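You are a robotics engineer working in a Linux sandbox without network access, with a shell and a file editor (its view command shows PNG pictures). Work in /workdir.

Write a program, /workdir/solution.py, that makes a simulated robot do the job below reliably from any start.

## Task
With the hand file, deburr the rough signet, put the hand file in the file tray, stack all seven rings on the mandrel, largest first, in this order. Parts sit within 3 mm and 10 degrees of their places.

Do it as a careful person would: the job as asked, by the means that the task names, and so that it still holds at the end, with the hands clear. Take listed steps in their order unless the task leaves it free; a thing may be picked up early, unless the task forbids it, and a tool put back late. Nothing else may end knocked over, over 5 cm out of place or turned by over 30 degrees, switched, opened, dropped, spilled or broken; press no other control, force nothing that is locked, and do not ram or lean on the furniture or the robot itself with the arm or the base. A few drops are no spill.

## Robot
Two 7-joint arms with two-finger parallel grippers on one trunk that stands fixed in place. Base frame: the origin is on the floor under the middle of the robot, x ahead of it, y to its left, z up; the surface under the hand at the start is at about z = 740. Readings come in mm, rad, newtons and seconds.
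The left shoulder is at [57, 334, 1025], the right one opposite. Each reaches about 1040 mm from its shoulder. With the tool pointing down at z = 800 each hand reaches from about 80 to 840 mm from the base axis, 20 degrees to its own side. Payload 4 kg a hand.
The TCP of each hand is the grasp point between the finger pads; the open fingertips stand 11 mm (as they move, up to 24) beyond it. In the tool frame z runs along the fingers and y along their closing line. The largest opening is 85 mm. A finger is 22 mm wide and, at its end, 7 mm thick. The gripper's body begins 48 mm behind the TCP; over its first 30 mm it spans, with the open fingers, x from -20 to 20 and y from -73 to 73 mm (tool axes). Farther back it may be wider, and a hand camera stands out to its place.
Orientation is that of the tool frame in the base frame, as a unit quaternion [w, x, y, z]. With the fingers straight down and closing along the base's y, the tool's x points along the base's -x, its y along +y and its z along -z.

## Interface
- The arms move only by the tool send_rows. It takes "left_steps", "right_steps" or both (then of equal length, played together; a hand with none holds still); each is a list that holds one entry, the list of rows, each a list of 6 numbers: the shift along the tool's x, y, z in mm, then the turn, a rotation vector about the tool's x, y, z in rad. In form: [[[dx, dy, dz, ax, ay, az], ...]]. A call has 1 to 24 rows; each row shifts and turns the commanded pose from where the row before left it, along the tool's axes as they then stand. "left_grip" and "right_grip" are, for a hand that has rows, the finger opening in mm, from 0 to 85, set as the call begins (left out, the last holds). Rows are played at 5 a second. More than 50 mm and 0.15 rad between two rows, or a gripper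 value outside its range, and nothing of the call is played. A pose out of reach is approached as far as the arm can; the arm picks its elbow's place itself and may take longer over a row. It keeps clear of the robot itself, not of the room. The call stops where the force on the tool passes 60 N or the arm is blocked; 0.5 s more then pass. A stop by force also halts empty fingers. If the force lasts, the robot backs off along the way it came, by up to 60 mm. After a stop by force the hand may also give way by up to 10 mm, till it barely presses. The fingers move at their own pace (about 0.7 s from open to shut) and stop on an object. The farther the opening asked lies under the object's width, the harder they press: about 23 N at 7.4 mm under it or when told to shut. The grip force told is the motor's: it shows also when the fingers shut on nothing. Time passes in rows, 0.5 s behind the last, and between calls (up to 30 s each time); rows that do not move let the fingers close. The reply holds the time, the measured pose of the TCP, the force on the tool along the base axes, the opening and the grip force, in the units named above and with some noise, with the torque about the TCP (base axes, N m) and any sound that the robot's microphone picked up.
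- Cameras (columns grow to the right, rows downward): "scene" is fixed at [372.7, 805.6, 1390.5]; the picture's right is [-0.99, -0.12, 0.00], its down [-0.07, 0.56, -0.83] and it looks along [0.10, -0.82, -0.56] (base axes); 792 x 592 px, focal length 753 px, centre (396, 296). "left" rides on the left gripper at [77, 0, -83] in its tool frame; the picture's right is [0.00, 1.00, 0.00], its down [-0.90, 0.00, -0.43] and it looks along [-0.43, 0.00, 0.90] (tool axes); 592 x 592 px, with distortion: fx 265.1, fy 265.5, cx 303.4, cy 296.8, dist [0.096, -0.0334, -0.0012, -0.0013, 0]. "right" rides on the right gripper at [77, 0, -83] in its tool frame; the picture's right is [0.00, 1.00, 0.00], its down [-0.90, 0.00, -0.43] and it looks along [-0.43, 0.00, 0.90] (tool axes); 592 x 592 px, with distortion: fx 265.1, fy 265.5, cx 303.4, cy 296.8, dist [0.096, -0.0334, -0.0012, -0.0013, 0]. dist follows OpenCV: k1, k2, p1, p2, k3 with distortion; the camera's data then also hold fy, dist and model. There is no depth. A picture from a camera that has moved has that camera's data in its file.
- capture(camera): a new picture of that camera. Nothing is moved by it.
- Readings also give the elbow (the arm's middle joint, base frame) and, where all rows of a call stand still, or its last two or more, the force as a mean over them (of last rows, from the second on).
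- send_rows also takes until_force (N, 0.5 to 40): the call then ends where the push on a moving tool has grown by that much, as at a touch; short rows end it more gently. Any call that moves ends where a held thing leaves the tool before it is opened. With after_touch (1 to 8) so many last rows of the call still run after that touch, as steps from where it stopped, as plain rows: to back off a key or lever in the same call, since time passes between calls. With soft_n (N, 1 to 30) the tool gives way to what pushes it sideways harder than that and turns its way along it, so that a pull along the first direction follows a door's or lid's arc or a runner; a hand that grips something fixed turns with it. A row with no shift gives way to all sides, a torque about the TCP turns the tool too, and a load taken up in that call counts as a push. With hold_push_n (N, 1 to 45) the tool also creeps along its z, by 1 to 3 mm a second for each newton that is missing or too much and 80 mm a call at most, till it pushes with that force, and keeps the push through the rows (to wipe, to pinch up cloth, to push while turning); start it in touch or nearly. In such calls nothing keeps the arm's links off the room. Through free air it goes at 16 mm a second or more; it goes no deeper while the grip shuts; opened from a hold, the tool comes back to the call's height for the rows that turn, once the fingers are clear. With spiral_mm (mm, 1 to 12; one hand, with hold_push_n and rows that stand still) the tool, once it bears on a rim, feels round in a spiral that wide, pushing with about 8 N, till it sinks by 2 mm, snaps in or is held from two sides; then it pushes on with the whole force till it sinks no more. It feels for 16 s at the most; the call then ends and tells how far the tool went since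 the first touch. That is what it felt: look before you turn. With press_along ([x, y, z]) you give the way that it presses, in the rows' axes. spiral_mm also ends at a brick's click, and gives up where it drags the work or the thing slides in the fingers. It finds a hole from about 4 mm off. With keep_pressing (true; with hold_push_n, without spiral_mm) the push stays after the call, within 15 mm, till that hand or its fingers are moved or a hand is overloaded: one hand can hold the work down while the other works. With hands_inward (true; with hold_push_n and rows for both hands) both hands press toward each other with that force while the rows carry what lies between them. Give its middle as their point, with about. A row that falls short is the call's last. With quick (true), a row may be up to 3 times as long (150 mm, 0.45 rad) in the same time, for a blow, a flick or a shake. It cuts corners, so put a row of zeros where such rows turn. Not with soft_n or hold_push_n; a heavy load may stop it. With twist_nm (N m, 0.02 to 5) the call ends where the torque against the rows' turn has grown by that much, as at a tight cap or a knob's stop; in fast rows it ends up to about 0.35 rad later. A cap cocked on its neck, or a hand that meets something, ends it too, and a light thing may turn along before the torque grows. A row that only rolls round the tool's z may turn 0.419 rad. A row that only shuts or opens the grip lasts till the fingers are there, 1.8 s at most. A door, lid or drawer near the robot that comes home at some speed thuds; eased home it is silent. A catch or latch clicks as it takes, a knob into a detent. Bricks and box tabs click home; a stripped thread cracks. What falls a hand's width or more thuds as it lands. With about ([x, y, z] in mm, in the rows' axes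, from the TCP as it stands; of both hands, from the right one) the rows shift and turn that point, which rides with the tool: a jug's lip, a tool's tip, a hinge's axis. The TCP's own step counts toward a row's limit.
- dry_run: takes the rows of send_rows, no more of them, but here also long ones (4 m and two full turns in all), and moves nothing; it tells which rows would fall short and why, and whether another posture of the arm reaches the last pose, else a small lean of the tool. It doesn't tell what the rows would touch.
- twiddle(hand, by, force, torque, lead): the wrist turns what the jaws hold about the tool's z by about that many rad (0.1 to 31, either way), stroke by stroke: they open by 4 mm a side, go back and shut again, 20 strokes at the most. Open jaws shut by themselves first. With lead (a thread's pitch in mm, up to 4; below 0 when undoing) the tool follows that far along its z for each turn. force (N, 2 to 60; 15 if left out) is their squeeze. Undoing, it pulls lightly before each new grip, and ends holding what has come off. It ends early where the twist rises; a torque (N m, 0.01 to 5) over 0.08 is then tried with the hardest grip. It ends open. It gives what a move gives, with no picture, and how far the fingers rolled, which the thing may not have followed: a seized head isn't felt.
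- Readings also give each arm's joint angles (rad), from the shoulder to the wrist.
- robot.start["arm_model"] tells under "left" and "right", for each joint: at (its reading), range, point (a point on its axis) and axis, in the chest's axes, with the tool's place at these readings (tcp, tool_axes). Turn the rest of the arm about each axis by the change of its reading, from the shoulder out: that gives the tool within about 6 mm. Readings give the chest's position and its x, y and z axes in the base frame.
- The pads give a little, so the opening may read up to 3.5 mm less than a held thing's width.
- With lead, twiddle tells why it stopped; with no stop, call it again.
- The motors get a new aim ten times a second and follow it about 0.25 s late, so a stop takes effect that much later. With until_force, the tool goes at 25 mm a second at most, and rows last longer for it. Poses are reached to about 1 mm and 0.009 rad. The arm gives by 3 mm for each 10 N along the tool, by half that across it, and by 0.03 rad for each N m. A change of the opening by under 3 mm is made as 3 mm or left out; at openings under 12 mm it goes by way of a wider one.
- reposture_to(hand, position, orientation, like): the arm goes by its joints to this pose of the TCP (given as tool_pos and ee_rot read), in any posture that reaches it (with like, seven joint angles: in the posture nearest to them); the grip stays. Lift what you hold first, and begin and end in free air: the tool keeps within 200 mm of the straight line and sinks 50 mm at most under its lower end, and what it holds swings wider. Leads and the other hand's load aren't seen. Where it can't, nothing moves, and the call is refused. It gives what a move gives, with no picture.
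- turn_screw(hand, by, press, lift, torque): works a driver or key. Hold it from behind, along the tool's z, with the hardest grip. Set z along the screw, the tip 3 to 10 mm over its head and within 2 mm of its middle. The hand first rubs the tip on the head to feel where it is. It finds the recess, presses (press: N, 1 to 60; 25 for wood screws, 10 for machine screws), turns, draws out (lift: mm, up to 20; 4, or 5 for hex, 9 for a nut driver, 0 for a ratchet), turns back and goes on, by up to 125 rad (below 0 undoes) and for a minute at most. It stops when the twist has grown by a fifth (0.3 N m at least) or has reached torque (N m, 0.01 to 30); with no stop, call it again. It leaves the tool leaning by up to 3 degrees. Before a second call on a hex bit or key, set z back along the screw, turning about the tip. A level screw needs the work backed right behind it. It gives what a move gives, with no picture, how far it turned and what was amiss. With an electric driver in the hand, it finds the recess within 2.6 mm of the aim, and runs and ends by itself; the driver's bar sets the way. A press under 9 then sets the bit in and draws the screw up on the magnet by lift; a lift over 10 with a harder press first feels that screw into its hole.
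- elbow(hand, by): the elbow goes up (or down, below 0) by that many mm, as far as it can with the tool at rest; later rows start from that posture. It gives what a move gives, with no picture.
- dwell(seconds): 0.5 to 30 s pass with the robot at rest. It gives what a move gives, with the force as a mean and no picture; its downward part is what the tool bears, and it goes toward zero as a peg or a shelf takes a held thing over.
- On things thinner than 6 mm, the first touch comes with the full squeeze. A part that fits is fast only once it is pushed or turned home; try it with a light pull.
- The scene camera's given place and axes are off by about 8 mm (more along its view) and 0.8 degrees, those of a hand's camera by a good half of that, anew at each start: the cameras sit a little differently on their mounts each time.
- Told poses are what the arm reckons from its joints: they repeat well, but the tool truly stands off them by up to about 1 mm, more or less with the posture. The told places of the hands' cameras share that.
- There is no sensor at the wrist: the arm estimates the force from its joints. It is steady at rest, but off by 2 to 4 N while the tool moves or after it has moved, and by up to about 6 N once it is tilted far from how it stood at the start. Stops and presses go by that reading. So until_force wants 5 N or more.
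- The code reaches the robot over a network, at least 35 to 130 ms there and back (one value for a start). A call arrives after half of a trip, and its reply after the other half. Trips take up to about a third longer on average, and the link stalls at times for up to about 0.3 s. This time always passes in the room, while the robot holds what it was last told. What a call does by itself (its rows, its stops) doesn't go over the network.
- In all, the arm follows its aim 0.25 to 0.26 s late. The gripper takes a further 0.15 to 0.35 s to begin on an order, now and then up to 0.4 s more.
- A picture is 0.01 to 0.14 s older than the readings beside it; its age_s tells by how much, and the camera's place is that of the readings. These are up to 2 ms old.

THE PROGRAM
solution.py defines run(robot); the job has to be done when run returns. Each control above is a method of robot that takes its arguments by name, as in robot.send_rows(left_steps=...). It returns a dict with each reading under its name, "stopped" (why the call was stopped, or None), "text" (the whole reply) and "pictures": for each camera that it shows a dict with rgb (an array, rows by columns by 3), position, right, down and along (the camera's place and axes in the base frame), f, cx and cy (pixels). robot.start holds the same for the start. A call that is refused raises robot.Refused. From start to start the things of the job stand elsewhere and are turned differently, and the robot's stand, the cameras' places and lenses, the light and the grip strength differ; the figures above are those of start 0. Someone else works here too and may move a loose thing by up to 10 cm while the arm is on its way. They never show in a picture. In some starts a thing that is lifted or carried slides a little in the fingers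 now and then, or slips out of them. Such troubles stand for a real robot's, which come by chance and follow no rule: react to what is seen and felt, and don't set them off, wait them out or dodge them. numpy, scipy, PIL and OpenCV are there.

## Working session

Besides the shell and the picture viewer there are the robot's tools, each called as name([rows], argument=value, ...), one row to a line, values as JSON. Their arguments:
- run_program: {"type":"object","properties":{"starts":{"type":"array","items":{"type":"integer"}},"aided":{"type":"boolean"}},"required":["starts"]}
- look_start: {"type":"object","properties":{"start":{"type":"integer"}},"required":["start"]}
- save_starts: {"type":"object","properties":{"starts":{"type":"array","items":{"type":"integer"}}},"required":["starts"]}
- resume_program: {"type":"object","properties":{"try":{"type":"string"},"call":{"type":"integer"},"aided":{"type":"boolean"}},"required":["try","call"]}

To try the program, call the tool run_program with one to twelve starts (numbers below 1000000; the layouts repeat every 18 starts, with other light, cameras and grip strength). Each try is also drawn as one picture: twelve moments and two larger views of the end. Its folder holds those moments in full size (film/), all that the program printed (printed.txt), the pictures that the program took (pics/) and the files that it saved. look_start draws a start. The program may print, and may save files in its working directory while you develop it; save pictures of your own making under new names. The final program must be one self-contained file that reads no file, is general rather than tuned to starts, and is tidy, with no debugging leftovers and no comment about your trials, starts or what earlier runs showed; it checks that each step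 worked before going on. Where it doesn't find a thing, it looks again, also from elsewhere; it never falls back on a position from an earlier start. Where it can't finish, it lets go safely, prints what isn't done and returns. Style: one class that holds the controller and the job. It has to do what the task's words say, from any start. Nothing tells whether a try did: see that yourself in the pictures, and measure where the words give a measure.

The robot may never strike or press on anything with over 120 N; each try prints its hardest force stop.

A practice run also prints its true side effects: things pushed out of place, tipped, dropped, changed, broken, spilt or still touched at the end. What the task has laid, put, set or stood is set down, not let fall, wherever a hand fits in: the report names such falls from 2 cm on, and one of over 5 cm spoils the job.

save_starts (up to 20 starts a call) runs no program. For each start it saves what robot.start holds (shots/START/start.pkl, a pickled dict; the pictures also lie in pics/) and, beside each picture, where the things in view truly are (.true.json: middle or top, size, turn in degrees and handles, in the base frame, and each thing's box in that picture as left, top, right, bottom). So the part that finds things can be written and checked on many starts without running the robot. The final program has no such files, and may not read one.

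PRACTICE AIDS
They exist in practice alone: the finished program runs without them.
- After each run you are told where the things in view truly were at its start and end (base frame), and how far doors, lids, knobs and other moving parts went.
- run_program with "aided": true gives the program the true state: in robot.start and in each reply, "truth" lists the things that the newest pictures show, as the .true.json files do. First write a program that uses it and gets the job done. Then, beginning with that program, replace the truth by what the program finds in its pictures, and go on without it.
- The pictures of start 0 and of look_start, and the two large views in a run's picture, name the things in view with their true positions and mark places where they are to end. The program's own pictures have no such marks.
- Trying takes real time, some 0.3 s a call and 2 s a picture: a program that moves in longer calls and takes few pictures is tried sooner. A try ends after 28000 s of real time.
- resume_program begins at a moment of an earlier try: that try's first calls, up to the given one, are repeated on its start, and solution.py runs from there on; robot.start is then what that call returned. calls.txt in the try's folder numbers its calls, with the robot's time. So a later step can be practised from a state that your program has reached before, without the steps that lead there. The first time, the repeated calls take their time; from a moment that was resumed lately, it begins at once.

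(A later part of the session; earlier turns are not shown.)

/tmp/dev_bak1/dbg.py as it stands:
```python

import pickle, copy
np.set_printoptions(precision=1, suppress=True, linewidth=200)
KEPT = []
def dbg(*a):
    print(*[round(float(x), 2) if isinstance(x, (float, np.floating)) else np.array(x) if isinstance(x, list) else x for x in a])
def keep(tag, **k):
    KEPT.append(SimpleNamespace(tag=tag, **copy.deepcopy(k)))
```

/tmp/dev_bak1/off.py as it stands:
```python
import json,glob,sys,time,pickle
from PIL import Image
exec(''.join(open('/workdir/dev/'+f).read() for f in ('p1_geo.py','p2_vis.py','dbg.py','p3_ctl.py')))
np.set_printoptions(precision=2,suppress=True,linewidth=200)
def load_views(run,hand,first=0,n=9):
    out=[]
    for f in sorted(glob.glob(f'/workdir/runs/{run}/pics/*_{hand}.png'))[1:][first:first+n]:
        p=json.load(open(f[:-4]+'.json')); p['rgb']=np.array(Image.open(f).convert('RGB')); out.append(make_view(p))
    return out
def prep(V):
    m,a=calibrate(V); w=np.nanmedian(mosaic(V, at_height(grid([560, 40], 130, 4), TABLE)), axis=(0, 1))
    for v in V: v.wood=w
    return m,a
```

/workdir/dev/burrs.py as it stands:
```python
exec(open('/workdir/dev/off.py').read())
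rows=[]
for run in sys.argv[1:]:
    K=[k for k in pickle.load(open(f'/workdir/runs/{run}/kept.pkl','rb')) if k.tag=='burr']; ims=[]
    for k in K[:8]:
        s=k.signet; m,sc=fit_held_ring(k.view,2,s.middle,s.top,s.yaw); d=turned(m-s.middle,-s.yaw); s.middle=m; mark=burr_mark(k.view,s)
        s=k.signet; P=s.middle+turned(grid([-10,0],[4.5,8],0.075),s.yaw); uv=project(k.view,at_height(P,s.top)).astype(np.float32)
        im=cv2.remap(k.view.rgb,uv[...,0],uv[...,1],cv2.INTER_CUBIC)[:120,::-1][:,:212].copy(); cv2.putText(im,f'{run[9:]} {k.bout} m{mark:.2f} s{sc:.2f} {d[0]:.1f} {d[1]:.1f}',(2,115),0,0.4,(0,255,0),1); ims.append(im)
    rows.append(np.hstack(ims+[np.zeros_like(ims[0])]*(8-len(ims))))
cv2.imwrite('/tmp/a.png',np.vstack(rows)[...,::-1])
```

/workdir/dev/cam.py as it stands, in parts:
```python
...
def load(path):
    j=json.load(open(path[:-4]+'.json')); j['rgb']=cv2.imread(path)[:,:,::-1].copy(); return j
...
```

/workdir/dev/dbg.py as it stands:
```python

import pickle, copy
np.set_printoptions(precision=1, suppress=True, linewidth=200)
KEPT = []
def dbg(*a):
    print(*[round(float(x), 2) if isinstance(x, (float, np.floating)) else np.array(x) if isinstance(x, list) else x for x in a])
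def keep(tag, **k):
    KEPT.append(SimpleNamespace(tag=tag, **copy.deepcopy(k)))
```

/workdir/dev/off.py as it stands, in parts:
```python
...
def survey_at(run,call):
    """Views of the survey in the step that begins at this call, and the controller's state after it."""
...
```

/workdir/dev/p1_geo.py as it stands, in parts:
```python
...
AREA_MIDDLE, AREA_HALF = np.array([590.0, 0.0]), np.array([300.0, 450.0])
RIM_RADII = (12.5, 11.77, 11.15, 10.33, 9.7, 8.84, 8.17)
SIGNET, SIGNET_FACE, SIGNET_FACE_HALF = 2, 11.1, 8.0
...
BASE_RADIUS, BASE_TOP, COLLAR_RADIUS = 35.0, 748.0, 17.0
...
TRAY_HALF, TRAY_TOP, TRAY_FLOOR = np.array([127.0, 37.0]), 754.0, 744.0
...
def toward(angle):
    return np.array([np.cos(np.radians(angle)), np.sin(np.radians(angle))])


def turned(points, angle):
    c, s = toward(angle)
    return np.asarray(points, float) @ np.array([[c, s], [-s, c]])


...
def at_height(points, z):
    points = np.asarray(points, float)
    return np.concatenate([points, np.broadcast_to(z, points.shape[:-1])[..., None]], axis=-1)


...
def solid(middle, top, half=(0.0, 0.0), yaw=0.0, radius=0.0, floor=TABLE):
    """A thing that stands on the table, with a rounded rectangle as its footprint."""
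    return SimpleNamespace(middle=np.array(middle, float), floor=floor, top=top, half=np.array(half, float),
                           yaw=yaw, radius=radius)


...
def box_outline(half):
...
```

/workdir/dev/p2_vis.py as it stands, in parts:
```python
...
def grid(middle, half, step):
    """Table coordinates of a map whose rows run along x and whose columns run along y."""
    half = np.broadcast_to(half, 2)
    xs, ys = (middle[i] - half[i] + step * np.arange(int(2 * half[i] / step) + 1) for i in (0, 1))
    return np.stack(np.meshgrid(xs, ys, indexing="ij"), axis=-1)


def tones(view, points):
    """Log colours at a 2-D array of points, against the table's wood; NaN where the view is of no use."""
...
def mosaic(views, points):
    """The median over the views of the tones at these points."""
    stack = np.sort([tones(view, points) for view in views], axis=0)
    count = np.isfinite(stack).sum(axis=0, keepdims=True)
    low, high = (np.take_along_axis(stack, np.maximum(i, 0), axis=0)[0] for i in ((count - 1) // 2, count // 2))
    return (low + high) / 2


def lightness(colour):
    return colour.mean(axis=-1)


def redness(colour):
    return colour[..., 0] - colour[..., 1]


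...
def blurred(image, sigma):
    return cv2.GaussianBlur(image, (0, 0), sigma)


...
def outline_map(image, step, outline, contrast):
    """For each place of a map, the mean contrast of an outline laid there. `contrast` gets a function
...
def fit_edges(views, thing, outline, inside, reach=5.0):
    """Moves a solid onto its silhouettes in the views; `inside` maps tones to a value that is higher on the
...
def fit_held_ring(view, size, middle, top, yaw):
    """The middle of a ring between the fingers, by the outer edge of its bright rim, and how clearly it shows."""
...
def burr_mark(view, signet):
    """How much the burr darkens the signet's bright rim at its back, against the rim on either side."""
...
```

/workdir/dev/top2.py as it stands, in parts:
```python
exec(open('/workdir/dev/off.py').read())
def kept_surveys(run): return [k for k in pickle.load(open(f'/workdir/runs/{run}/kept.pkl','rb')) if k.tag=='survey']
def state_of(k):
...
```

```bash
cd /workdir && python dev/burrs.py 035_start0 035_start2 035_start5 035_start16 035_start7 035_start8 && grep -v '^\.\.\.' runs/035_start0/printed.txt | grep -n -B7 "right hand's load" | cut -c1-150; grep -v '^\.\.\.' runs/035_start7/printed.txt | grep -n -B9 "right hand's load" | cut -c1-150
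```

```text
144-  eased [ 0.2  0.7 -5.7  0.2 -0.3] [-0.7  0.  -0.4]
145-  opened [-0.1  0.6  0.3  0.2 -0.3] [ 0.  -0.6  0.1]
146-  regrip 16.0 [-0.3  0.7  0.2 -0.3  0.1] [-0.5 -0.7 -0.2]
147-  stroked [ 0.8  2.4 -7.1 -0.4 -0. ] [-1.   2.7  9.9] 10.5 23.2
148-  eased [-0.3 -0.2 -6.1 -0.3 -0. ] [0.  0.7 1.8]
149-  opened [ 0.5  0.2 -0.7 -0.3 -0. ] [-0.1  0.3  0.7]
150-  regrip 10.5 [-1.  -0.4 -0.1  0.2 -0. ] [1.2 0.8 0.3]
151:Setback: the right hand's load no longer sits in the fingers as it did.
--
213-  eased [-0.5  0.1 -7.2  0.  -0. ] [0.7 0.9 1. ]
214-  opened [ 0.1 -0.1 -0.7  0.  -0. ] [-0.4 -1.1 -0.3]
215-  regrip 17.2 [-1.   0.7 -0.6  0.1  0.3] [-0.3 -0.1  0.3]
216-  stroked [-0.1  1.  -8.   0.   0. ] [-0.9  1.5  4.2] 10.5 23.2
217-  eased [-0.2  0.4 -5.1  0.   0. ] [-0.6  1.   0. ]
218-  opened [-0.8  0.4  0.8  0.   0. ] [-0.7  1.  -0.1]
219-  regrip 10.8 [0.6 0.6 0.8 0.  0. ] [0.  1.3 1. ]
220:Setback: the right hand's load no longer sits in the fingers as it did.
--
328-  eased [ 0.4 -0.5 -5.  -0.1  0.3] [-0.3  0.3 -0.6]
329-  opened [ 0.2 -0.2  0.5 -0.1  0.3] [ 0.   0.1 -0.1]
330-  regrip 17.2 [ 0.1 -0.2  0.5 -0.1 -0.3] [ 0.   0.4 -0.7]
331-  stroked [ 1.4  2.1 -6.8 -0.2 -0.5] [0.4 2.2 7.1] 13.5 22.5
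332-  eased [ 0.2 -0.3 -5.8 -0.3  0.1] [0.2 0.1 0.6]
333-  opened [ 0.2 -0.2  0.3 -0.3  0.1] [ 0.3 -1.2 -0.1]
334-  regrip 13.2 [ 0.2 -0.1  0.2  0.2  0.1] [-0.3 -0.8 -0.6]
335:Setback: the right hand's load no longer sits in the fingers as it did.
122-  regrip 17.1 [ 0.6  0.4 -0.4  0.1  0. ] [-0.4  0.2 -0.8]
123-  stroked [ 1.7  4.2 -7.1  0.  -0.5] [-1.1  6.8 12.5] 16.5 23.2
124-  eased [ 0.3  0.5 -7.  -0.   0.4] [-1.3  2.8  1.6]
125-  opened [ 0.5  0.3 -1.1  0.1  0.4] [-1.2  0.1  0.3]
126-  regrip 16.0 [-0.   0.7 -0.4 -0.1 -0.4] [-0.9 -1.8  0.6]
127-  stroked [ 1.9  3.5 -7.  -0.2 -0.8] [ 0.   6.6 11.6] 10.4 23.2
128-  eased [-0.1  0.2 -7.  -0.3 -0.4] [0.1 2.3 0.9]
129-  opened [-0.4  0.2 -1.4 -0.3 -0.4] [-0.5  1.9 -0.5]
130-  regrip 10.9 [ 0.5 -0.2 -0.   0.2  0.2] [-1.1  0.9 -0.8]
131:Setback: the right hand's load no longer sits in the fingers as it did.
```

View /tmp/a.png

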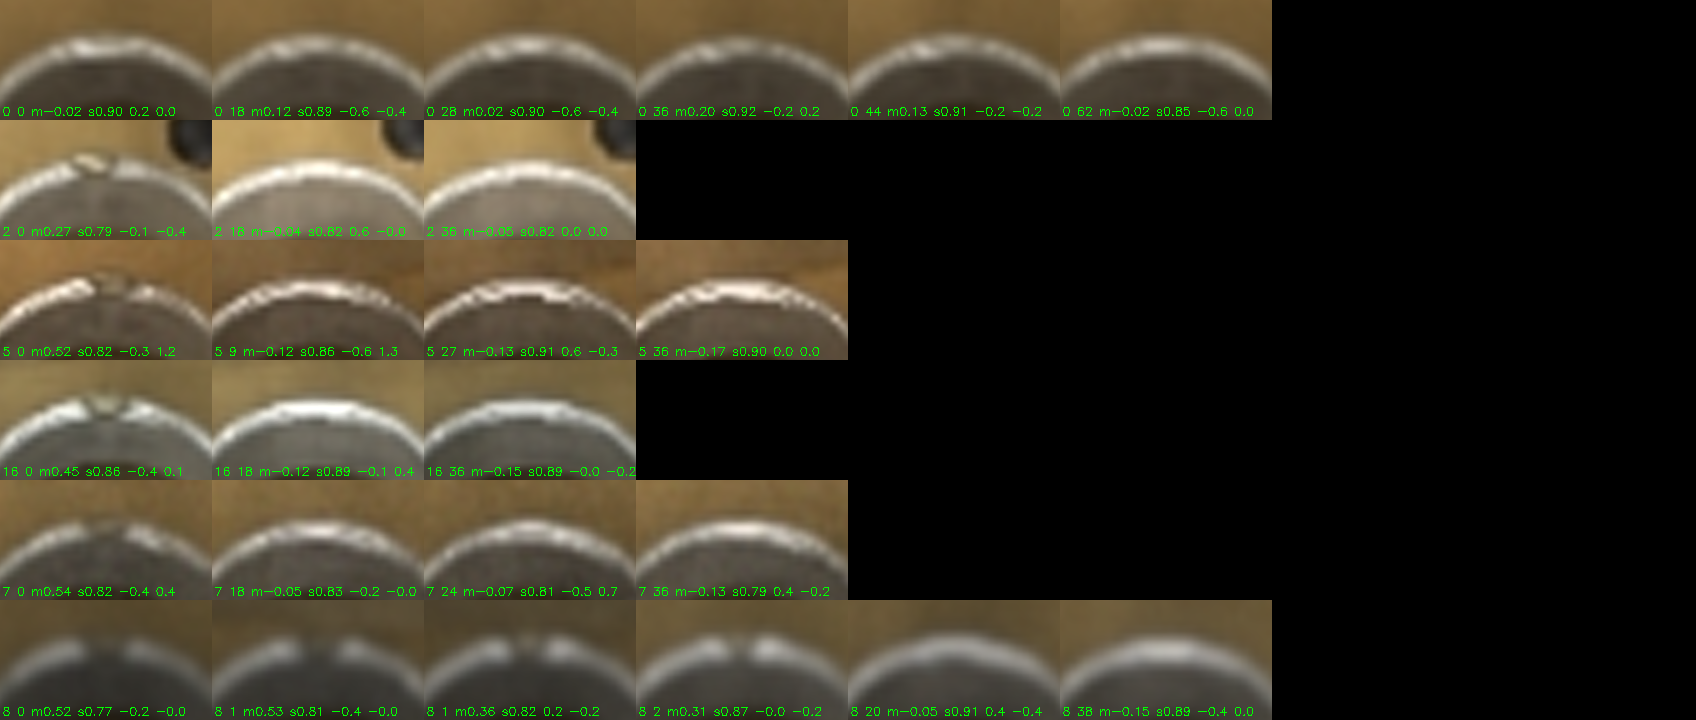

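```bash
cd /workdir && cat > dev/t40.py <<'EOF'
exec(open('/workdir/dev/off.py').read())
ims=[]
for run in sorted(glob.glob('/workdir/runs/0[23]*_start*')):
    try: K=[k for k in pickle.load(open(run+'/kept.pkl','rb')) if k.tag=='stow']
    except Exception as e: continue
    for k in K:
        if not hasattr(k,'tray') or k.tray is None: continue
        views=k.views; points=grid(k.tray.middle,200.,1.); colour=mosaic(views,at_height(points,BASE_TOP))
        mask = (redness(colour) > -0.06) & (lightness(colour) < -0.35)
        image, outline, yaws = blurred(mask.astype(np.float32), 2.5)[::3, ::3], box_outline(TRAY_HALF), range(0, 180, 3)
        scores = np.array([outline_map(image, 3.0, [turned(part[::2], yaw) for part in outline], lambda at: at(-10) - at(6)) for yaw in yaws])
        turn, row, col = np.unravel_index(scores.argmax(), scores.shape)
        tray = solid(points[3 * row, 3 * col], TRAY_TOP, TRAY_HALF, yaws[turn]); first=tray.middle-k.tray.middle
        sh=fit_edges(views, tray, outline, dimness, reach=8.0)
        t2=copy.deepcopy(k.tray); sh2=fit_edges(views, t2, outline, dimness, reach=8.0)
        print(run[14:],f'{scores.max():.2f}',first,f'{sh:.2f}',tray.middle-k.tray.middle,f'from prior {sh2:.2f}',t2.middle-k.tray.middle)
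        if scores.max()<0.55 or sh<0.35:
            ims.append(np.hstack([views[0].rgb, cv2.resize(np.repeat((mask*255).astype(np.uint8)[::-1,::-1,None],3,2),(592,592))]))
if ims: cv2.imwrite('/tmp/a.png',np.vstack(ims[:3])[...,::-1])
EOF
python dev/t40.py; for s in 5 16 8; do grep -v '^\.\.\.' runs/035_start$s/printed.txt | grep -E 'inhand|seat|felt [06]\.0' | cut -c1-100 | grep -B8 -A1 'felt 0.0'; echo; done
```

```text
 inhand 27.3 0.62 [-0.8 -0.8] base 0.54 [-0.3 -0.7] [ 0.5  0.7 -0.   1.4 -0.6  0.7  1.3]
 seat True 6.2 [0.4 0.3] [-0.4 -0.6  3.2] 27.3
 seat True 5.2 [0.1 0. ] [-0.7  0.1  1.8] 27.3
 seat True 4.9 [0.  0.2] [-1.  -0.7  1.8] 27.3
 seat True 4.9 [0. 0.] [-1.  -0.6  2. ] 27.3
 seat True 4.0 [-0.1  0.2] [-0.6 -1.4  2.1] 27.3
 felt 6.0 26.5 26.7
 felt 0.0 26.7 26.7
 seat True 0.48 [-0.3  0. ] [ 3.7 -1.1 -0.6] 26.7

 seat True 0.6 [ 1.5 -0.4] [ 5.6  0.3 -1. ] 23.1
 inhand 22.8 0.52 [-0.8  0.8] base 0.48 [ 0.3 -0.7] [-0.   0.8 -0.7  1.5  0.2  0.6  0.7]
 seat True 6.3 [0. 1.] [ 2.9  1.3 -0.7] 22.4
 seat True 6.1 [-0.1  0. ] [1.9 1.1 0.2] 22.4
 seat True 6.0 [0.1 0. ] [ 2.5  0.  -0.2] 22.4
 seat True 5.4 [-0.2  0. ] [ 2.5  0.3 -0.2] 22.4
 seat True 5.3 [0. 0.] [ 2.5  0.3 -0.1] 22.4
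 felt 6.0 17.1 22.36
 felt 0.0 22.4 22.36
 seat True -3.42 [0.  0.1] [3.4 1.5 0.2] 22.4

 seat True 0.2 [-0.3  0.3] [ 2.4  1.2 -0.5] 27.3
 inhand 25.4 0.49 [-2.8  1.2] base 0.58 [ 0.  -0.6] [ 0.6  0.8  0.   1.3 -0.5  0.6  0.8]
 seat True 4.6 [0.3 0.6] [-0.5  0.9  2.7] 25.4
 seat True 4.5 [0. 0.] [ 1.7 -1.7  1.7] 25.4
 seat True 4.4 [0. 0.] [ 1.6 -1.7  1.5] 25.4
 seat True 4.3 [-0.1 -0.1] [ 1.5 -1.8  1.3] 25.4
 seat True 3.0 [0.1 0.2] [-2.1  1.4  0.9] 25.4
 felt 6.0 25.4 25.24
 felt 0.0 25.4 25.24
 seat True -0.12 [0. 0.] [-1.7 -0.3  1.4] 25.4
Traceback (most recent call last):
  File "/workdir/dev/t40.py", line 15, in <module>
    t2=copy.deepcopy(k.tray); sh2=fit_edges(views, t2, outline, dimness, reach=8.0)
                                  ~~~~~~~~~^^^^^^^^^^^^^^^^^^^^^^^^^^^^^^^^^^^^^^^^
  File "<string>", line 364, in fit_edges
AttributeError: 'types.SimpleNamespace' object has no attribute 'floor'
```

View /tmp/a.png

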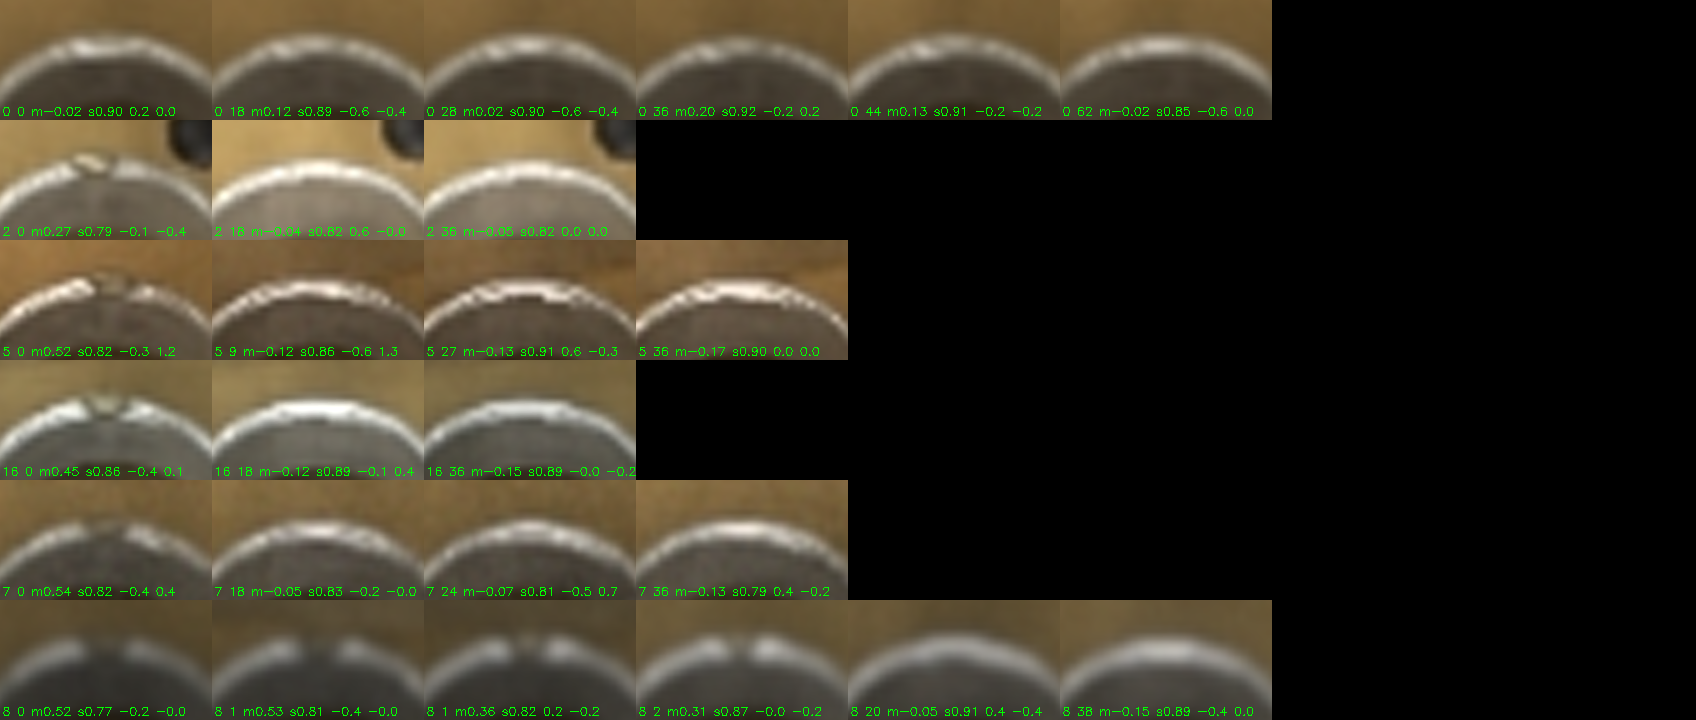

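```bash
cd /workdir && sed -i 's/t2=copy.deepcopy(k.tray);/t2=solid(k.tray.middle,TRAY_TOP,TRAY_HALF,k.tray.yaw);/' dev/t40.py && rm -f /tmp/a.png && python dev/t40.py
```

```text
027_start4 0.93 [1. 1.] 0.95 [-0.25  0.28] from prior 0.95 [-0.25  0.28]
028_start17 0.86 [ 1. -2.] 0.93 [-0.17 -0.27] from prior 0.93 [-0.17 -0.26]
028_start17 0.87 [1. 1.] 0.95 [0.3  0.12] from prior 0.95 [0.29 0.11]
028_start4 0.89 [ 1. -2.] 0.92 [-0.07 -0.39] from prior 0.92 [-0.07 -0.39]
028_start4 0.90 [1. 1.] 0.97 [0.02 0.11] from prior 0.96 [0.02 0.14]
028_start4 0.89 [ 1. -2.] 0.90 [-0.21 -0.15] from prior 0.90 [-0.19 -0.17]
029_start0 0.95 [1. 1.] 1.00 [ 0.16 -0.56] from prior 1.00 [ 0.16 -0.55]
029_start0 0.95 [1. 1.] 1.00 [0.07 0.03] from prior 1.00 [0.07 0.03]
029_start11 0.90 [1. 1.] 1.00 [ 0.43 -0.27] from prior 1.00 [ 0.44 -0.25]
029_start11 0.87 [1. 1.] 1.00 [-0.12  0.28] from prior 1.00 [-0.12  0.27]
029_start11 0.92 [1. 1.] 1.00 [ 0.05 -0.  ] from prior 1.00 [ 0.06 -0.01]
029_start11 0.92 [1. 1.] 1.00 [-0.12  0.03] from prior 0.99 [-0.11  0.03]
029_start11 0.89 [1. 1.] 1.00 [ 0.02 -0.3 ] from prior 1.00 [ 0.03 -0.31]
029_start11 0.87 [1. 1.] 0.99 [0.58 0.05] from prior 0.99 [0.58 0.04]
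029_start15 0.91 [1. 1.] 1.00 [-0.26 -0.26] from prior 1.00 [-0.26 -0.26]
029_start15 0.72 [-2.  1.] 0.99 [0.32 0.44] from prior 1.00 [0.33 0.44]
029_start15 0.62 [1. 1.] 0.98 [-0.17  0.09] from prior 0.98 [-0.17  0.09]
029_start15 0.66 [-2.  1.] 0.97 [-0.17 -0.11] from prior 0.99 [-0.18 -0.11]
031_start1 0.91 [1. 1.] 1.00 [ 0.26 -0.12] from prior 1.00 [ 0.26 -0.12]
031_start1 0.57 [ 1. -2.] 0.98 [-0.3   0.09] from prior 0.99 [-0.29  0.1 ]
031_start1 0.93 [1. 1.] 1.00 [ 0.44 -0.01] from prior 1.00 [ 0.44 -0.01]
031_start12 0.54 [-2.  1.] 0.93 [ 0.16 -0.  ] from prior 0.93 [ 0.17 -0.01]
031_start12 0.54 [-2. -2.] 0.92 [-0.13  0.06] from prior 0.91 [-0.12  0.05]
031_start12 0.56 [-2.  1.] 0.88 [-0.52 -0.49] from prior 0.88 [-0.53 -0.47]
031_start2 0.91 [1. 1.] 0.99 [-0.27 -0.18] from prior 0.99 [-0.27 -0.19]
031_start3 0.79 [-2.  7.] 0.97 [0.06 0.17] from prior 0.98 [0.06 0.16]
031_start3 0.83 [ 1. -2.] 0.99 [ 0.02 -0.19] from prior 0.99 [ 0.01 -0.2 ]
031_start3 0.83 [1. 1.] 0.98 [0.17 0.03] from prior 0.98 [0.17 0.04]
031_start5 0.90 [ 1. -2.] 0.99 [ 0.3  -0.39] from prior 0.99 [ 0.3  -0.39]
031_start5 0.55 [4. 1.] 0.99 [-0.54  0.38] from prior 0.99 [-0.54  0.38]
031_start5 0.55 [ 4. -2.] 1.00 [ 0.04 -0.02] from prior 1.00 [ 0.05 -0.02]
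031_start6 0.73 [4. 4.] 0.99 [ 0.21 -0.2 ] from prior 0.99 [ 0.21 -0.21]
031_start6 0.43 [-8.  4.] 0.47 [-3.4   2.35] from prior 0.93 [-0.35  0.3 ]
031_start6 0.79 [1. 1.] 0.97 [ 0.07 -0.06] from prior 0.97 [ 0.07 -0.06]
031_start6 0.80 [1. 1.] 0.98 [ 0.22 -0.05] from prior 0.98 [ 0.22 -0.04]
031_start9 0.91 [1. 1.] 1.00 [-0.1  -0.38] from prior 1.00 [-0.1  -0.37]
031_start9 0.92 [1. 1.] 0.99 [0.42 0.45] from prior 0.99 [0.43 0.45]
031_start9 0.91 [-2.  1.] 1.00 [-0.02 -0.08] from prior 1.00 [-0.03 -0.08]
032_start2 0.78 [1. 1.] 0.99 [-0.31 -0.07] from prior 0.99 [-0.31 -0.06]
032_start2 0.54 [4. 1.] 1.00 [-0.06  0.45] from prior 1.00 [-0.06  0.45]
032_start2 0.56 [1. 1.] 1.00 [-0.03  0.01] from prior 1.00 [-0.03  0.01]
035_start0 0.96 [1. 1.] 1.00 [ 0.33 -0.24] from prior 1.00 [ 0.34 -0.24]
035_start0 0.96 [1. 1.] 1.00 [ 0.04 -0.37] from prior 1.00 [ 0.04 -0.37]
035_start0 0.94 [1. 1.] 1.00 [ 0.12 -0.5 ] from prior 1.00 [ 0.12 -0.5 ]
035_start0 0.82 [-2.  1.] 0.99 [-0.13  0.58] from prior 0.99 [-0.13  0.58]
035_start16 0.77 [1. 1.] 0.98 [ 0.08 -0.08] from prior 0.98 [ 0.08 -0.08]
035_start16 0.90 [1. 1.] 0.98 [-0.07 -0.16] from prior 0.98 [-0.07 -0.17]
035_start16 0.92 [1. 1.] 0.99 [0.17 0.11] from prior 0.99 [0.17 0.11]
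035_start2 0.83 [1. 1.] 1.00 [ 0.28 -0.06] from prior 1.00 [ 0.28 -0.07]
035_start2 0.60 [1. 1.] 1.00 [-0.3   0.29] from prior 1.00 [-0.3   0.29]
035_start5 0.80 [ 1. -2.] 1.00 [ 0.01 -0.53] from prior 1.00 [ 0.01 -0.54]
035_start5 0.55 [4. 1.] 0.99 [-0.31  0.67] from prior 0.99 [-0.31  0.68]
035_start5 0.90 [ 1. -2.] 1.00 [ 0.01 -0.37] from prior 1.00 [ 0.01 -0.36]
035_start5 0.87 [ 1. -2.] 1.00 [ 0.14 -0.6 ] from prior 1.00 [ 0.14 -0.59]
035_start5 0.76 [ 1. -2.] 1.00 [ 0.06 -0.42] from prior 1.00 [ 0.05 -0.41]
035_start5 0.68 [1. 1.] 0.99 [-0.09  0.03] from prior 0.99 [-0.08  0.03]
035_start5 0.81 [ 1. -2.] 0.99 [ 0.04 -0.33] from prior 0.99 [ 0.04 -0.32]
035_start7 0.94 [1. 1.] 1.00 [-0.16 -0.65] from prior 1.00 [-0.16 -0.65]
035_start7 0.65 [-2.  1.] 0.99 [0.17 0.48] from prior 0.99 [0.17 0.49]
035_start7 0.53 [-11.   1.] 0.26 [-6.94  0.13] from prior 0.99 [-0.1   0.13]
035_start7 0.94 [1. 1.] 1.00 [ 0.01 -0.44] from prior 1.00 [ 0.01 -0.45]
035_start8 0.94 [-2.  1.] 0.98 [-0.56  0.15] from prior 1.00 [-0.56  0.12]
035_start8 0.94 [1. 1.] 0.95 [-0.12 -0.12] from prior 0.95 [-0.13 -0.13]
035_start8 0.96 [1. 1.] 0.98 [0.19 0.22] from prior 0.97 [0.17 0.21]
```

View /tmp/a.png

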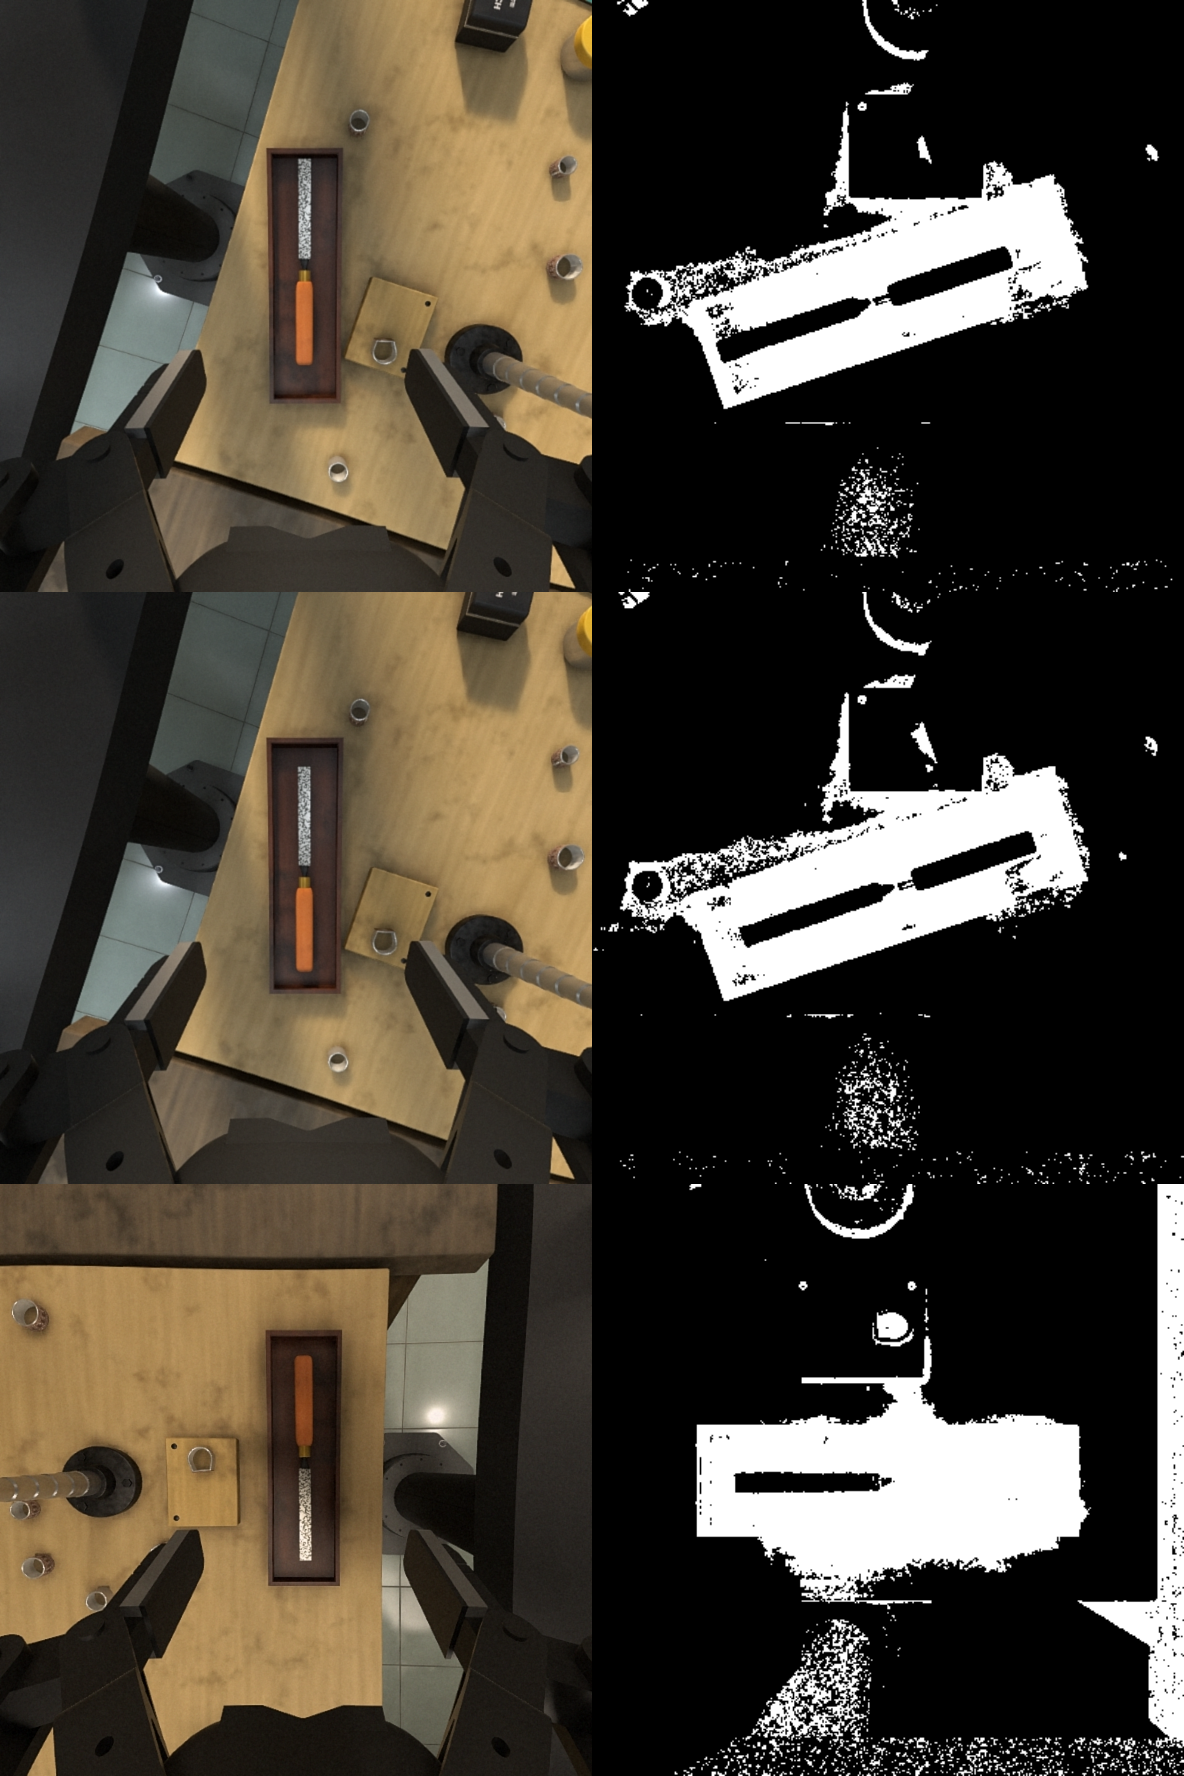

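```bash
cd /workdir && cat > dev/t41.py <<'EOF'
exec(open('/workdir/dev/off.py').read())
def ft(views,colour,points):
    shade = np.nan_to_num((redness(colour) > -0.06) * np.clip(-lightness(colour) / 1.0, 0.0, 1.0))
    image, outline, yaws = blurred(shade.astype(np.float32), 2.5)[::3, ::3], box_outline(TRAY_HALF), range(0, 180, 3)
    scores = np.array([outline_map(image, 3.0, [turned(part[::2], yaw) for part in outline], lambda at: at(-10) - at(6)) for yaw in yaws])
    turn, row, col = np.unravel_index(scores.argmax(), scores.shape)
    tray = solid(points[3 * row, 3 * col], TRAY_TOP, TRAY_HALF, yaws[turn]); first=tray.middle.copy()
    far=np.linalg.norm(points[::3,::3]-first,axis=-1)>150
    sh=fit_edges(views, tray, outline, dimness, reach=8.0)
    return scores.max(), scores.max(axis=0)[far].max(), np.linalg.norm(first-tray.middle), sh, tray
R=[]
for run in sorted(glob.glob('/workdir/runs/0[23]*_start*')):
    try: K=[k for k in pickle.load(open(run+'/kept.pkl','rb')) if k.tag=='stow']
    except Exception as e: continue
    for k in K:
        if not hasattr(k,'tray') or k.tray is None: continue
        points=grid(k.tray.middle,200.,1.); r=ft(k.views,mosaic(k.views,at_height(points,BASE_TOP)),points); R.append([*r[:4],np.linalg.norm(r[4].middle-k.tray.middle)])
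R=np.array(R); print('single',len(R),R.min(0),R.max(0))
for run in sorted(glob.glob('/workdir/runs/03[15]*_start*')):
    try: j,V=survey_at(run[14:],0)
    except Exception as e: print(run,e); continue
    points=grid(AREA_MIDDLE,AREA_HALF,1.); r=ft(V[:18],mosaic(V[:18],at_height(points,BASE_TOP)),points); print(run[14:],np.array(r[:4]),r[4].middle-j.tray.middle)
EOF
python dev/t41.py; grep -h '^ file' runs/0[23]*/printed.txt | cut -c1-36 | sort -k2 -n | head -24; grep -h '^ file' runs/0[23]*/printed.txt | wc -l
```

```text
single 64 [0.46 0.18 0.98 0.88 0.03] [0.63 0.31 4.34 1.   0.74]
031_start1 [0.6  0.38 0.54 0.98] [-0. -0.]
031_start12 [0.57 0.31 0.75 0.87] [ 0.   -0.01]
031_start16 [0.58 0.34 0.97 0.96] [0.   0.02]
031_start2 [0.59 0.37 1.58 0.91] [ 0. -0.]
031_start3 [0.61 0.32 1.4  0.98] [0.   0.01]
031_start5 [0.62 0.37 1.91 0.97] [0.01 0.01]
031_start6 [0.59 0.36 2.6  0.83] [-0.    0.01]
031_start9 [0.57 0.32 2.46 0.97] [0. 0.]
035_start0 [0.58 0.36 1.65 0.99] [0.   0.01]
035_start16 [0.59 0.32 0.89 0.96] [0. 0.]
035_start2 [0.59 0.37 1.61 0.86] [0. 0.]
035_start5 [0.6  0.39 1.9  0.98] [0. 0.]
035_start7 [0.6  0.32 1.18 0.94] [0. 0.]
035_start8 [0.59 0.37 1.81 0.89] [-0.03  0.03]
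 file (array([-6.8, -0.2]), np.float
 file 0.46 [-2.6 -1. ] -0.36 [ 0.9  
 file 0.65 [ 0.7 -0.3] 0.3 [ 0.2  0.
 file 0.77 [1.5 0.4] -0.26 [ 0.3  0.
 file 0.78 [-0.8 -0.5] 0.1 [ 0.5  0.
 file 0.78 [-1.5 -0.6] 0.39 [ 0.5  0
 file 0.79 [-2.  -0.1] -0.11 [ 0.2  
 file 0.8 [-2.   0.2] -0.03 [ 0.2  0
 file 0.85 [-0.6 -0.8] 0.16 [ 0.2  0
 file 0.86 [2.  0.3] -0.06 [ 0.2  0.
 file 0.87 [-1.4 -0.1] -0.05 [ 0.6  
 file 0.88 [ 1.8 -0.6] -0.02 [-0.2  
 file 0.88 [3.8 0.1] 0.01 [ 0.5  1. 
 file 0.89 [-4.2  0.4] 0.19 [ 0.4  0
 file 0.91 [-1.8  0.1] 0.01 [ 0.8  0
 file 0.91 [0.5 0.1] 0.01 [-0.4  0.7
 file 0.91 [1.1 0.2] -0.02 [-0.4  0.
 file 0.93 [ 1.  -0.9] 0.01 [-0.5  0
 file 0.93 [-10.3   0.2] -0.16 [ 0.5
 file 0.93 [3.5 0.1] 0.01 [ 0.6  1.1
 file 0.93 [3.7 0.1] 0.09 [ 0.7  1.1
 file 0.95 [ 2.  -0.3] 0.31 [ 0.3  0
 file 0.95 [ 2.  -0.4] -0.1 [-0.2  1
 file 0.95 [1.  0.5] 0.09 [ 0.6  0.6
90
```

```bash
cd /workdir && cat > dev/t42.py <<'EOF'
exec(open('/workdir/dev/off.py').read())
def patch(view,s):
    angles = np.arange(-30.0, 31.0, 2.0); radii = RIM_RADII[SIGNET] + np.arange(-2.0, 3.1, 0.25)
    points = s.middle + toward(s.yaw + 180 + angles).T[:, None] * radii[:, None]
    return tones(view, at_height(points, s.top))
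D=[]
for run in sorted(glob.glob('/workdir/runs/0[123]*_start*')):
    try: K=[k for k in pickle.load(open(run+'/kept.pkl','rb')) if k.tag=='burr']
    except Exception as e: continue
    for k in K:
        try:
            s=k.signet; m,sc=fit_held_ring(k.view,2,s.middle,s.top,s.yaw)
        except Exception as e: continue
        if sc<0.4: continue
        s.middle=m; D.append((run[14:],k.bout,burr_mark(k.view,s),patch(k.view,s)))
pickle.dump(D,open('/tmp/D.pkl','wb'))
import itertools as it
for r,g in it.groupby(D,key=lambda d:d[0]): print(r,*[f'{d[1]}:{d[2]:.2f}' for d in g])
EOF
python dev/t42.py
```

```text
027_start4 0:0.53 1:0.61 2:0.17 3:-0.07 4:-0.06
028_start17 0:0.35 1:0.39 2:0.03 3:-0.05 4:-0.06 5:0.02
028_start4 0:0.48 1:0.50 2:0.01 3:-0.11 4:-0.05 5:-0.12
029_start0 0:0.59 1:0.60 2:0.22 3:-0.09 4:-0.02 5:-0.16 6:-0.16 7:-0.13
029_start11 0:0.54 1:0.56 2:0.14 3:0.02 4:0.05 5:0.03
029_start15 0:0.33 1:0.26 2:-0.01 3:-0.03 4:-0.02 5:-0.02
029_start9 0:0.52 1:0.66 2:0.13
030_start11 0:0.50
031_start1 0:0.47 1:0.45 2:0.01 3:-0.02 3:-0.01 4:-0.02 4:0.04 5:-0.07
031_start12 0:0.36 1:0.38 2:0.15 2:0.07 3:0.03 4:0.00 5:0.12
031_start2 0:0.36 1:0.37 2:-0.10 2:0.02 3:-0.05 3:0.04 3:-0.02 4:-0.05 5:0.04
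031_start3 0:0.47 1:0.31 1:0.20 2:-0.12 2:-0.09 3:0.05 3:0.12 4:-0.09 4:0.11 5:0.06
031_start5 0:0.61 1:0.24 1:0.33 2:0.01 3:-0.02 4:0.03 5:0.12
031_start6 0:0.60 1:0.27 2:-0.07 3:-0.14 4:-0.21 5:0.07
031_start9 0:0.47 1:0.60 1:0.58 2:0.39 2:0.08 3:-0.05 3:-0.04 4:0.05 4:-0.27 5:0.02 6:0.07 7:0.04
032_start2 0:0.29 14:-0.06 28:-0.06
035_start0 0:-0.02 18:0.12 28:0.02 36:0.20 44:0.13 62:-0.02
035_start16 0:0.45 18:-0.12 36:-0.15
035_start2 0:0.27 18:-0.04 36:-0.05
035_start5 0:0.52 9:-0.12 27:-0.13 36:-0.17
035_start7 0:0.54 18:-0.05 24:-0.07 36:-0.13
035_start8 0:0.52 1:0.53 1:0.36 2:0.31 20:-0.05 38:-0.15
```

```bash
cd /workdir && cat > dev/t43.py <<'EOF'
import pickle,numpy as np,cv2
D=pickle.load(open('/tmp/D.pkl','rb'))
pos=[d for d in D if d[1]==0 and d[0]!='035_start0']
neg=[d for d in D if d[0]=='035_start0' or (d[0][:3]<'032' and d[1]>=3) or (d[0][:3]>='032' and d[1]>=14)]
A=np.arange(-30,31,2.); Rr=np.arange(-2,3.1,.25)
def rimof(p,ch,k=5,hi=2.1): return np.sort(ch(p)[:,Rr<hi],axis=1)[:,-k:].mean(1)
blue=lambda p:p[...,2]
def m_old(p,n=3,k=5,ch=blue):
    r=rimof(p,ch,k); mid=np.convolve(r[np.abs(A)<11],np.ones(n)/n,'valid'); return (np.median(r[(A<-11)&(A>-27)])+np.median(r[(A>11)&(A<27)]))/2-mid.min()
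def m_close(p,w=9,k=5,ch=blue,lim=11):
    from scipy.ndimage import grey_closing
    r=rimof(p,ch,k); return (grey_closing(r,w)-r)[np.abs(A)<lim].max()
def m_closesum(p,w=13,k=5,ch=blue):
    from scipy.ndimage import grey_closing
    r=rimof(p,ch,k); return (grey_closing(r,w)-r)[np.abs(A)<13].mean()
def m_in(p,w=13):
    from scipy.ndimage import grey_closing
    b=blue(p); i=int(np.argmax(np.convolve(b[np.abs(A)>12].mean(0),np.ones(3),'same'))); r=b[:,max(i-3,0):i+1].mean(1); return np.convolve((grey_closing(r,w)-r)[np.abs(A)<13],np.ones(3)/3,'valid').max()
def m_rel(p):
    r=rimof(p,blue); c=np.median(r[np.abs(A)>11])-np.median(blue(p)[:,-4:]); return m_old(p)/c
def m_in2(p):
    r=blue(p)[:,(Rr>-0.8)&(Rr<0.3)].mean(1); mid=np.convolve(r[np.abs(A)<11],np.ones(3)/3,'valid'); return (np.median(r[(A<-11)&(A>-27)])+np.median(r[(A>11)&(A<27)]))/2-mid.min()
for name,f in dict(old=m_old,old1=lambda p:m_old(p,1),old_k8=lambda p:m_old(p,3,8),close9=m_close,close13=lambda p:m_close(p,13),close13k8=lambda p:m_close(p,13,8),csum=m_closesum,inner=m_in,rel=m_rel,in2=m_in2).items():
    P=np.sort([f(d[3]) for d in pos]); N=np.sort([f(d[3]) for d in neg])[::-1]
    print(name,len(P),len(N),'pos',P[:4].round(2),np.median(P).round(2),'neg',N[:5].round(2),np.median(N).round(2))
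EOF
python dev/t43.py
```

```text
old 21 69 pos [0.27 0.29 0.33 0.35] 0.48 neg [0.2  0.13 0.12 0.12 0.12] -0.02
old1 21 69 pos [0.34 0.35 0.36 0.39] 0.54 neg [0.23 0.22 0.16 0.15 0.15] -0.01
old_k8 21 69 pos [0.23 0.24 0.28 0.28] 0.39 neg [0.16 0.1  0.1  0.1  0.09] -0.02
close9 21 69 pos [0.13 0.18 0.25 0.26] 0.32 neg [0.29 0.19 0.18 0.18 0.18] 0.08
close13 21 69 pos [0.33 0.36 0.39 0.41] 0.61 neg [0.31 0.29 0.28 0.26 0.2 ] 0.09
close13k8 21 69 pos [0.25 0.29 0.3  0.32] 0.47 neg [0.2  0.18 0.18 0.18 0.15] 0.06
csum 21 69 pos [0.16 0.16 0.18 0.19] 0.36 neg [0.18 0.17 0.16 0.11 0.09] 0.03
inner 21 69 pos [0.37 0.45 0.48 0.5 ] 0.57 neg [0.34 0.31 0.3  0.21 0.21] 0.06
rel 21 69 pos [0.47 0.47 0.49 0.55] 0.66 neg [0.29 0.18 0.17 0.15 0.14] -0.04
in2 21 69 pos [0.33 0.35 0.38 0.41] 0.52 neg [0.19 0.12 0.12 0.12 0.11] -0.03
```

```bash
cd /workdir && cat >> dev/t43.py <<'EOF'
def m_x(p,lo=-0.8,hi=0.3,n=3):
    b=blue(p); r=b[:,(Rr>lo)&(Rr<hi)].mean(1); mid=np.convolve(r[np.abs(A)<11],np.ones(n)/n,'valid'); side=(np.median(r[(A<-11)&(A>-27)])+np.median(r[(A>11)&(A<27)]))/2
    return (side-mid.min())/(side-np.median(b[:,-1]))
print()
for lo,hi,n in ((-.8,.3,3),(-.6,.1,3),(-.6,.6,3),(-.3,.3,3),(-.6,.3,3),(-.6,.3,4),(-.8,.3,2)):
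    f=lambda p:m_x(p,lo,hi,n); P=np.sort([f(d[3]) for d in pos]); N=np.sort([f(d[3]) for d in neg])[::-1]
    print(lo,hi,n,'pos',P[:4].round(2),np.median(P).round(2),'neg',N[:5].round(2),np.median(N).round(2))
print(*[f'{d[0][:3]}{d[0][9:]}/{d[1]}:{m_x(d[3]):.2f}' for d in D if 0.15<m_x(d[3])<0.5])
EOF
python dev/t43.py | tail -8
```

```text
-0.8 0.3 3 pos [0.55 0.59 0.67 0.68] 0.74 neg [0.27 0.16 0.15 0.14 0.13] -0.05
-0.6 0.1 3 pos [0.57 0.65 0.69 0.7 ] 0.76 neg [0.35 0.28 0.22 0.18 0.15] -0.03
-0.6 0.6 3 pos [0.54 0.55 0.56 0.59] 0.73 neg [0.33 0.29 0.23 0.22 0.19] 0.02
-0.3 0.3 3 pos [0.53 0.55 0.57 0.63] 0.71 neg [0.46 0.37 0.33 0.33 0.32] 0.03
-0.6 0.3 3 pos [0.52 0.58 0.6  0.61] 0.73 neg [0.29 0.29 0.23 0.2  0.19] -0.01
-0.6 0.3 4 pos [0.43 0.54 0.56 0.58] 0.69 neg [0.25 0.24 0.22 0.2  0.18] -0.02
-0.8 0.3 2 pos [0.58 0.67 0.69 0.7 ] 0.76 neg [0.29 0.2  0.18 0.17 0.15] -0.02
0274/2:0.39 0284/2:0.22 0290/2:0.29 0299/2:0.48 03112/1:0.48 03112/2:0.21 0313/1:0.47 0313/1:0.23 0315/1:0.27 0315/1:0.34 0316/1:0.33 0316/5:0.16 0319/2:0.29 0350/36:0.27 0350/44:0.15 0358/1:0.46 0358/2:0.37
```

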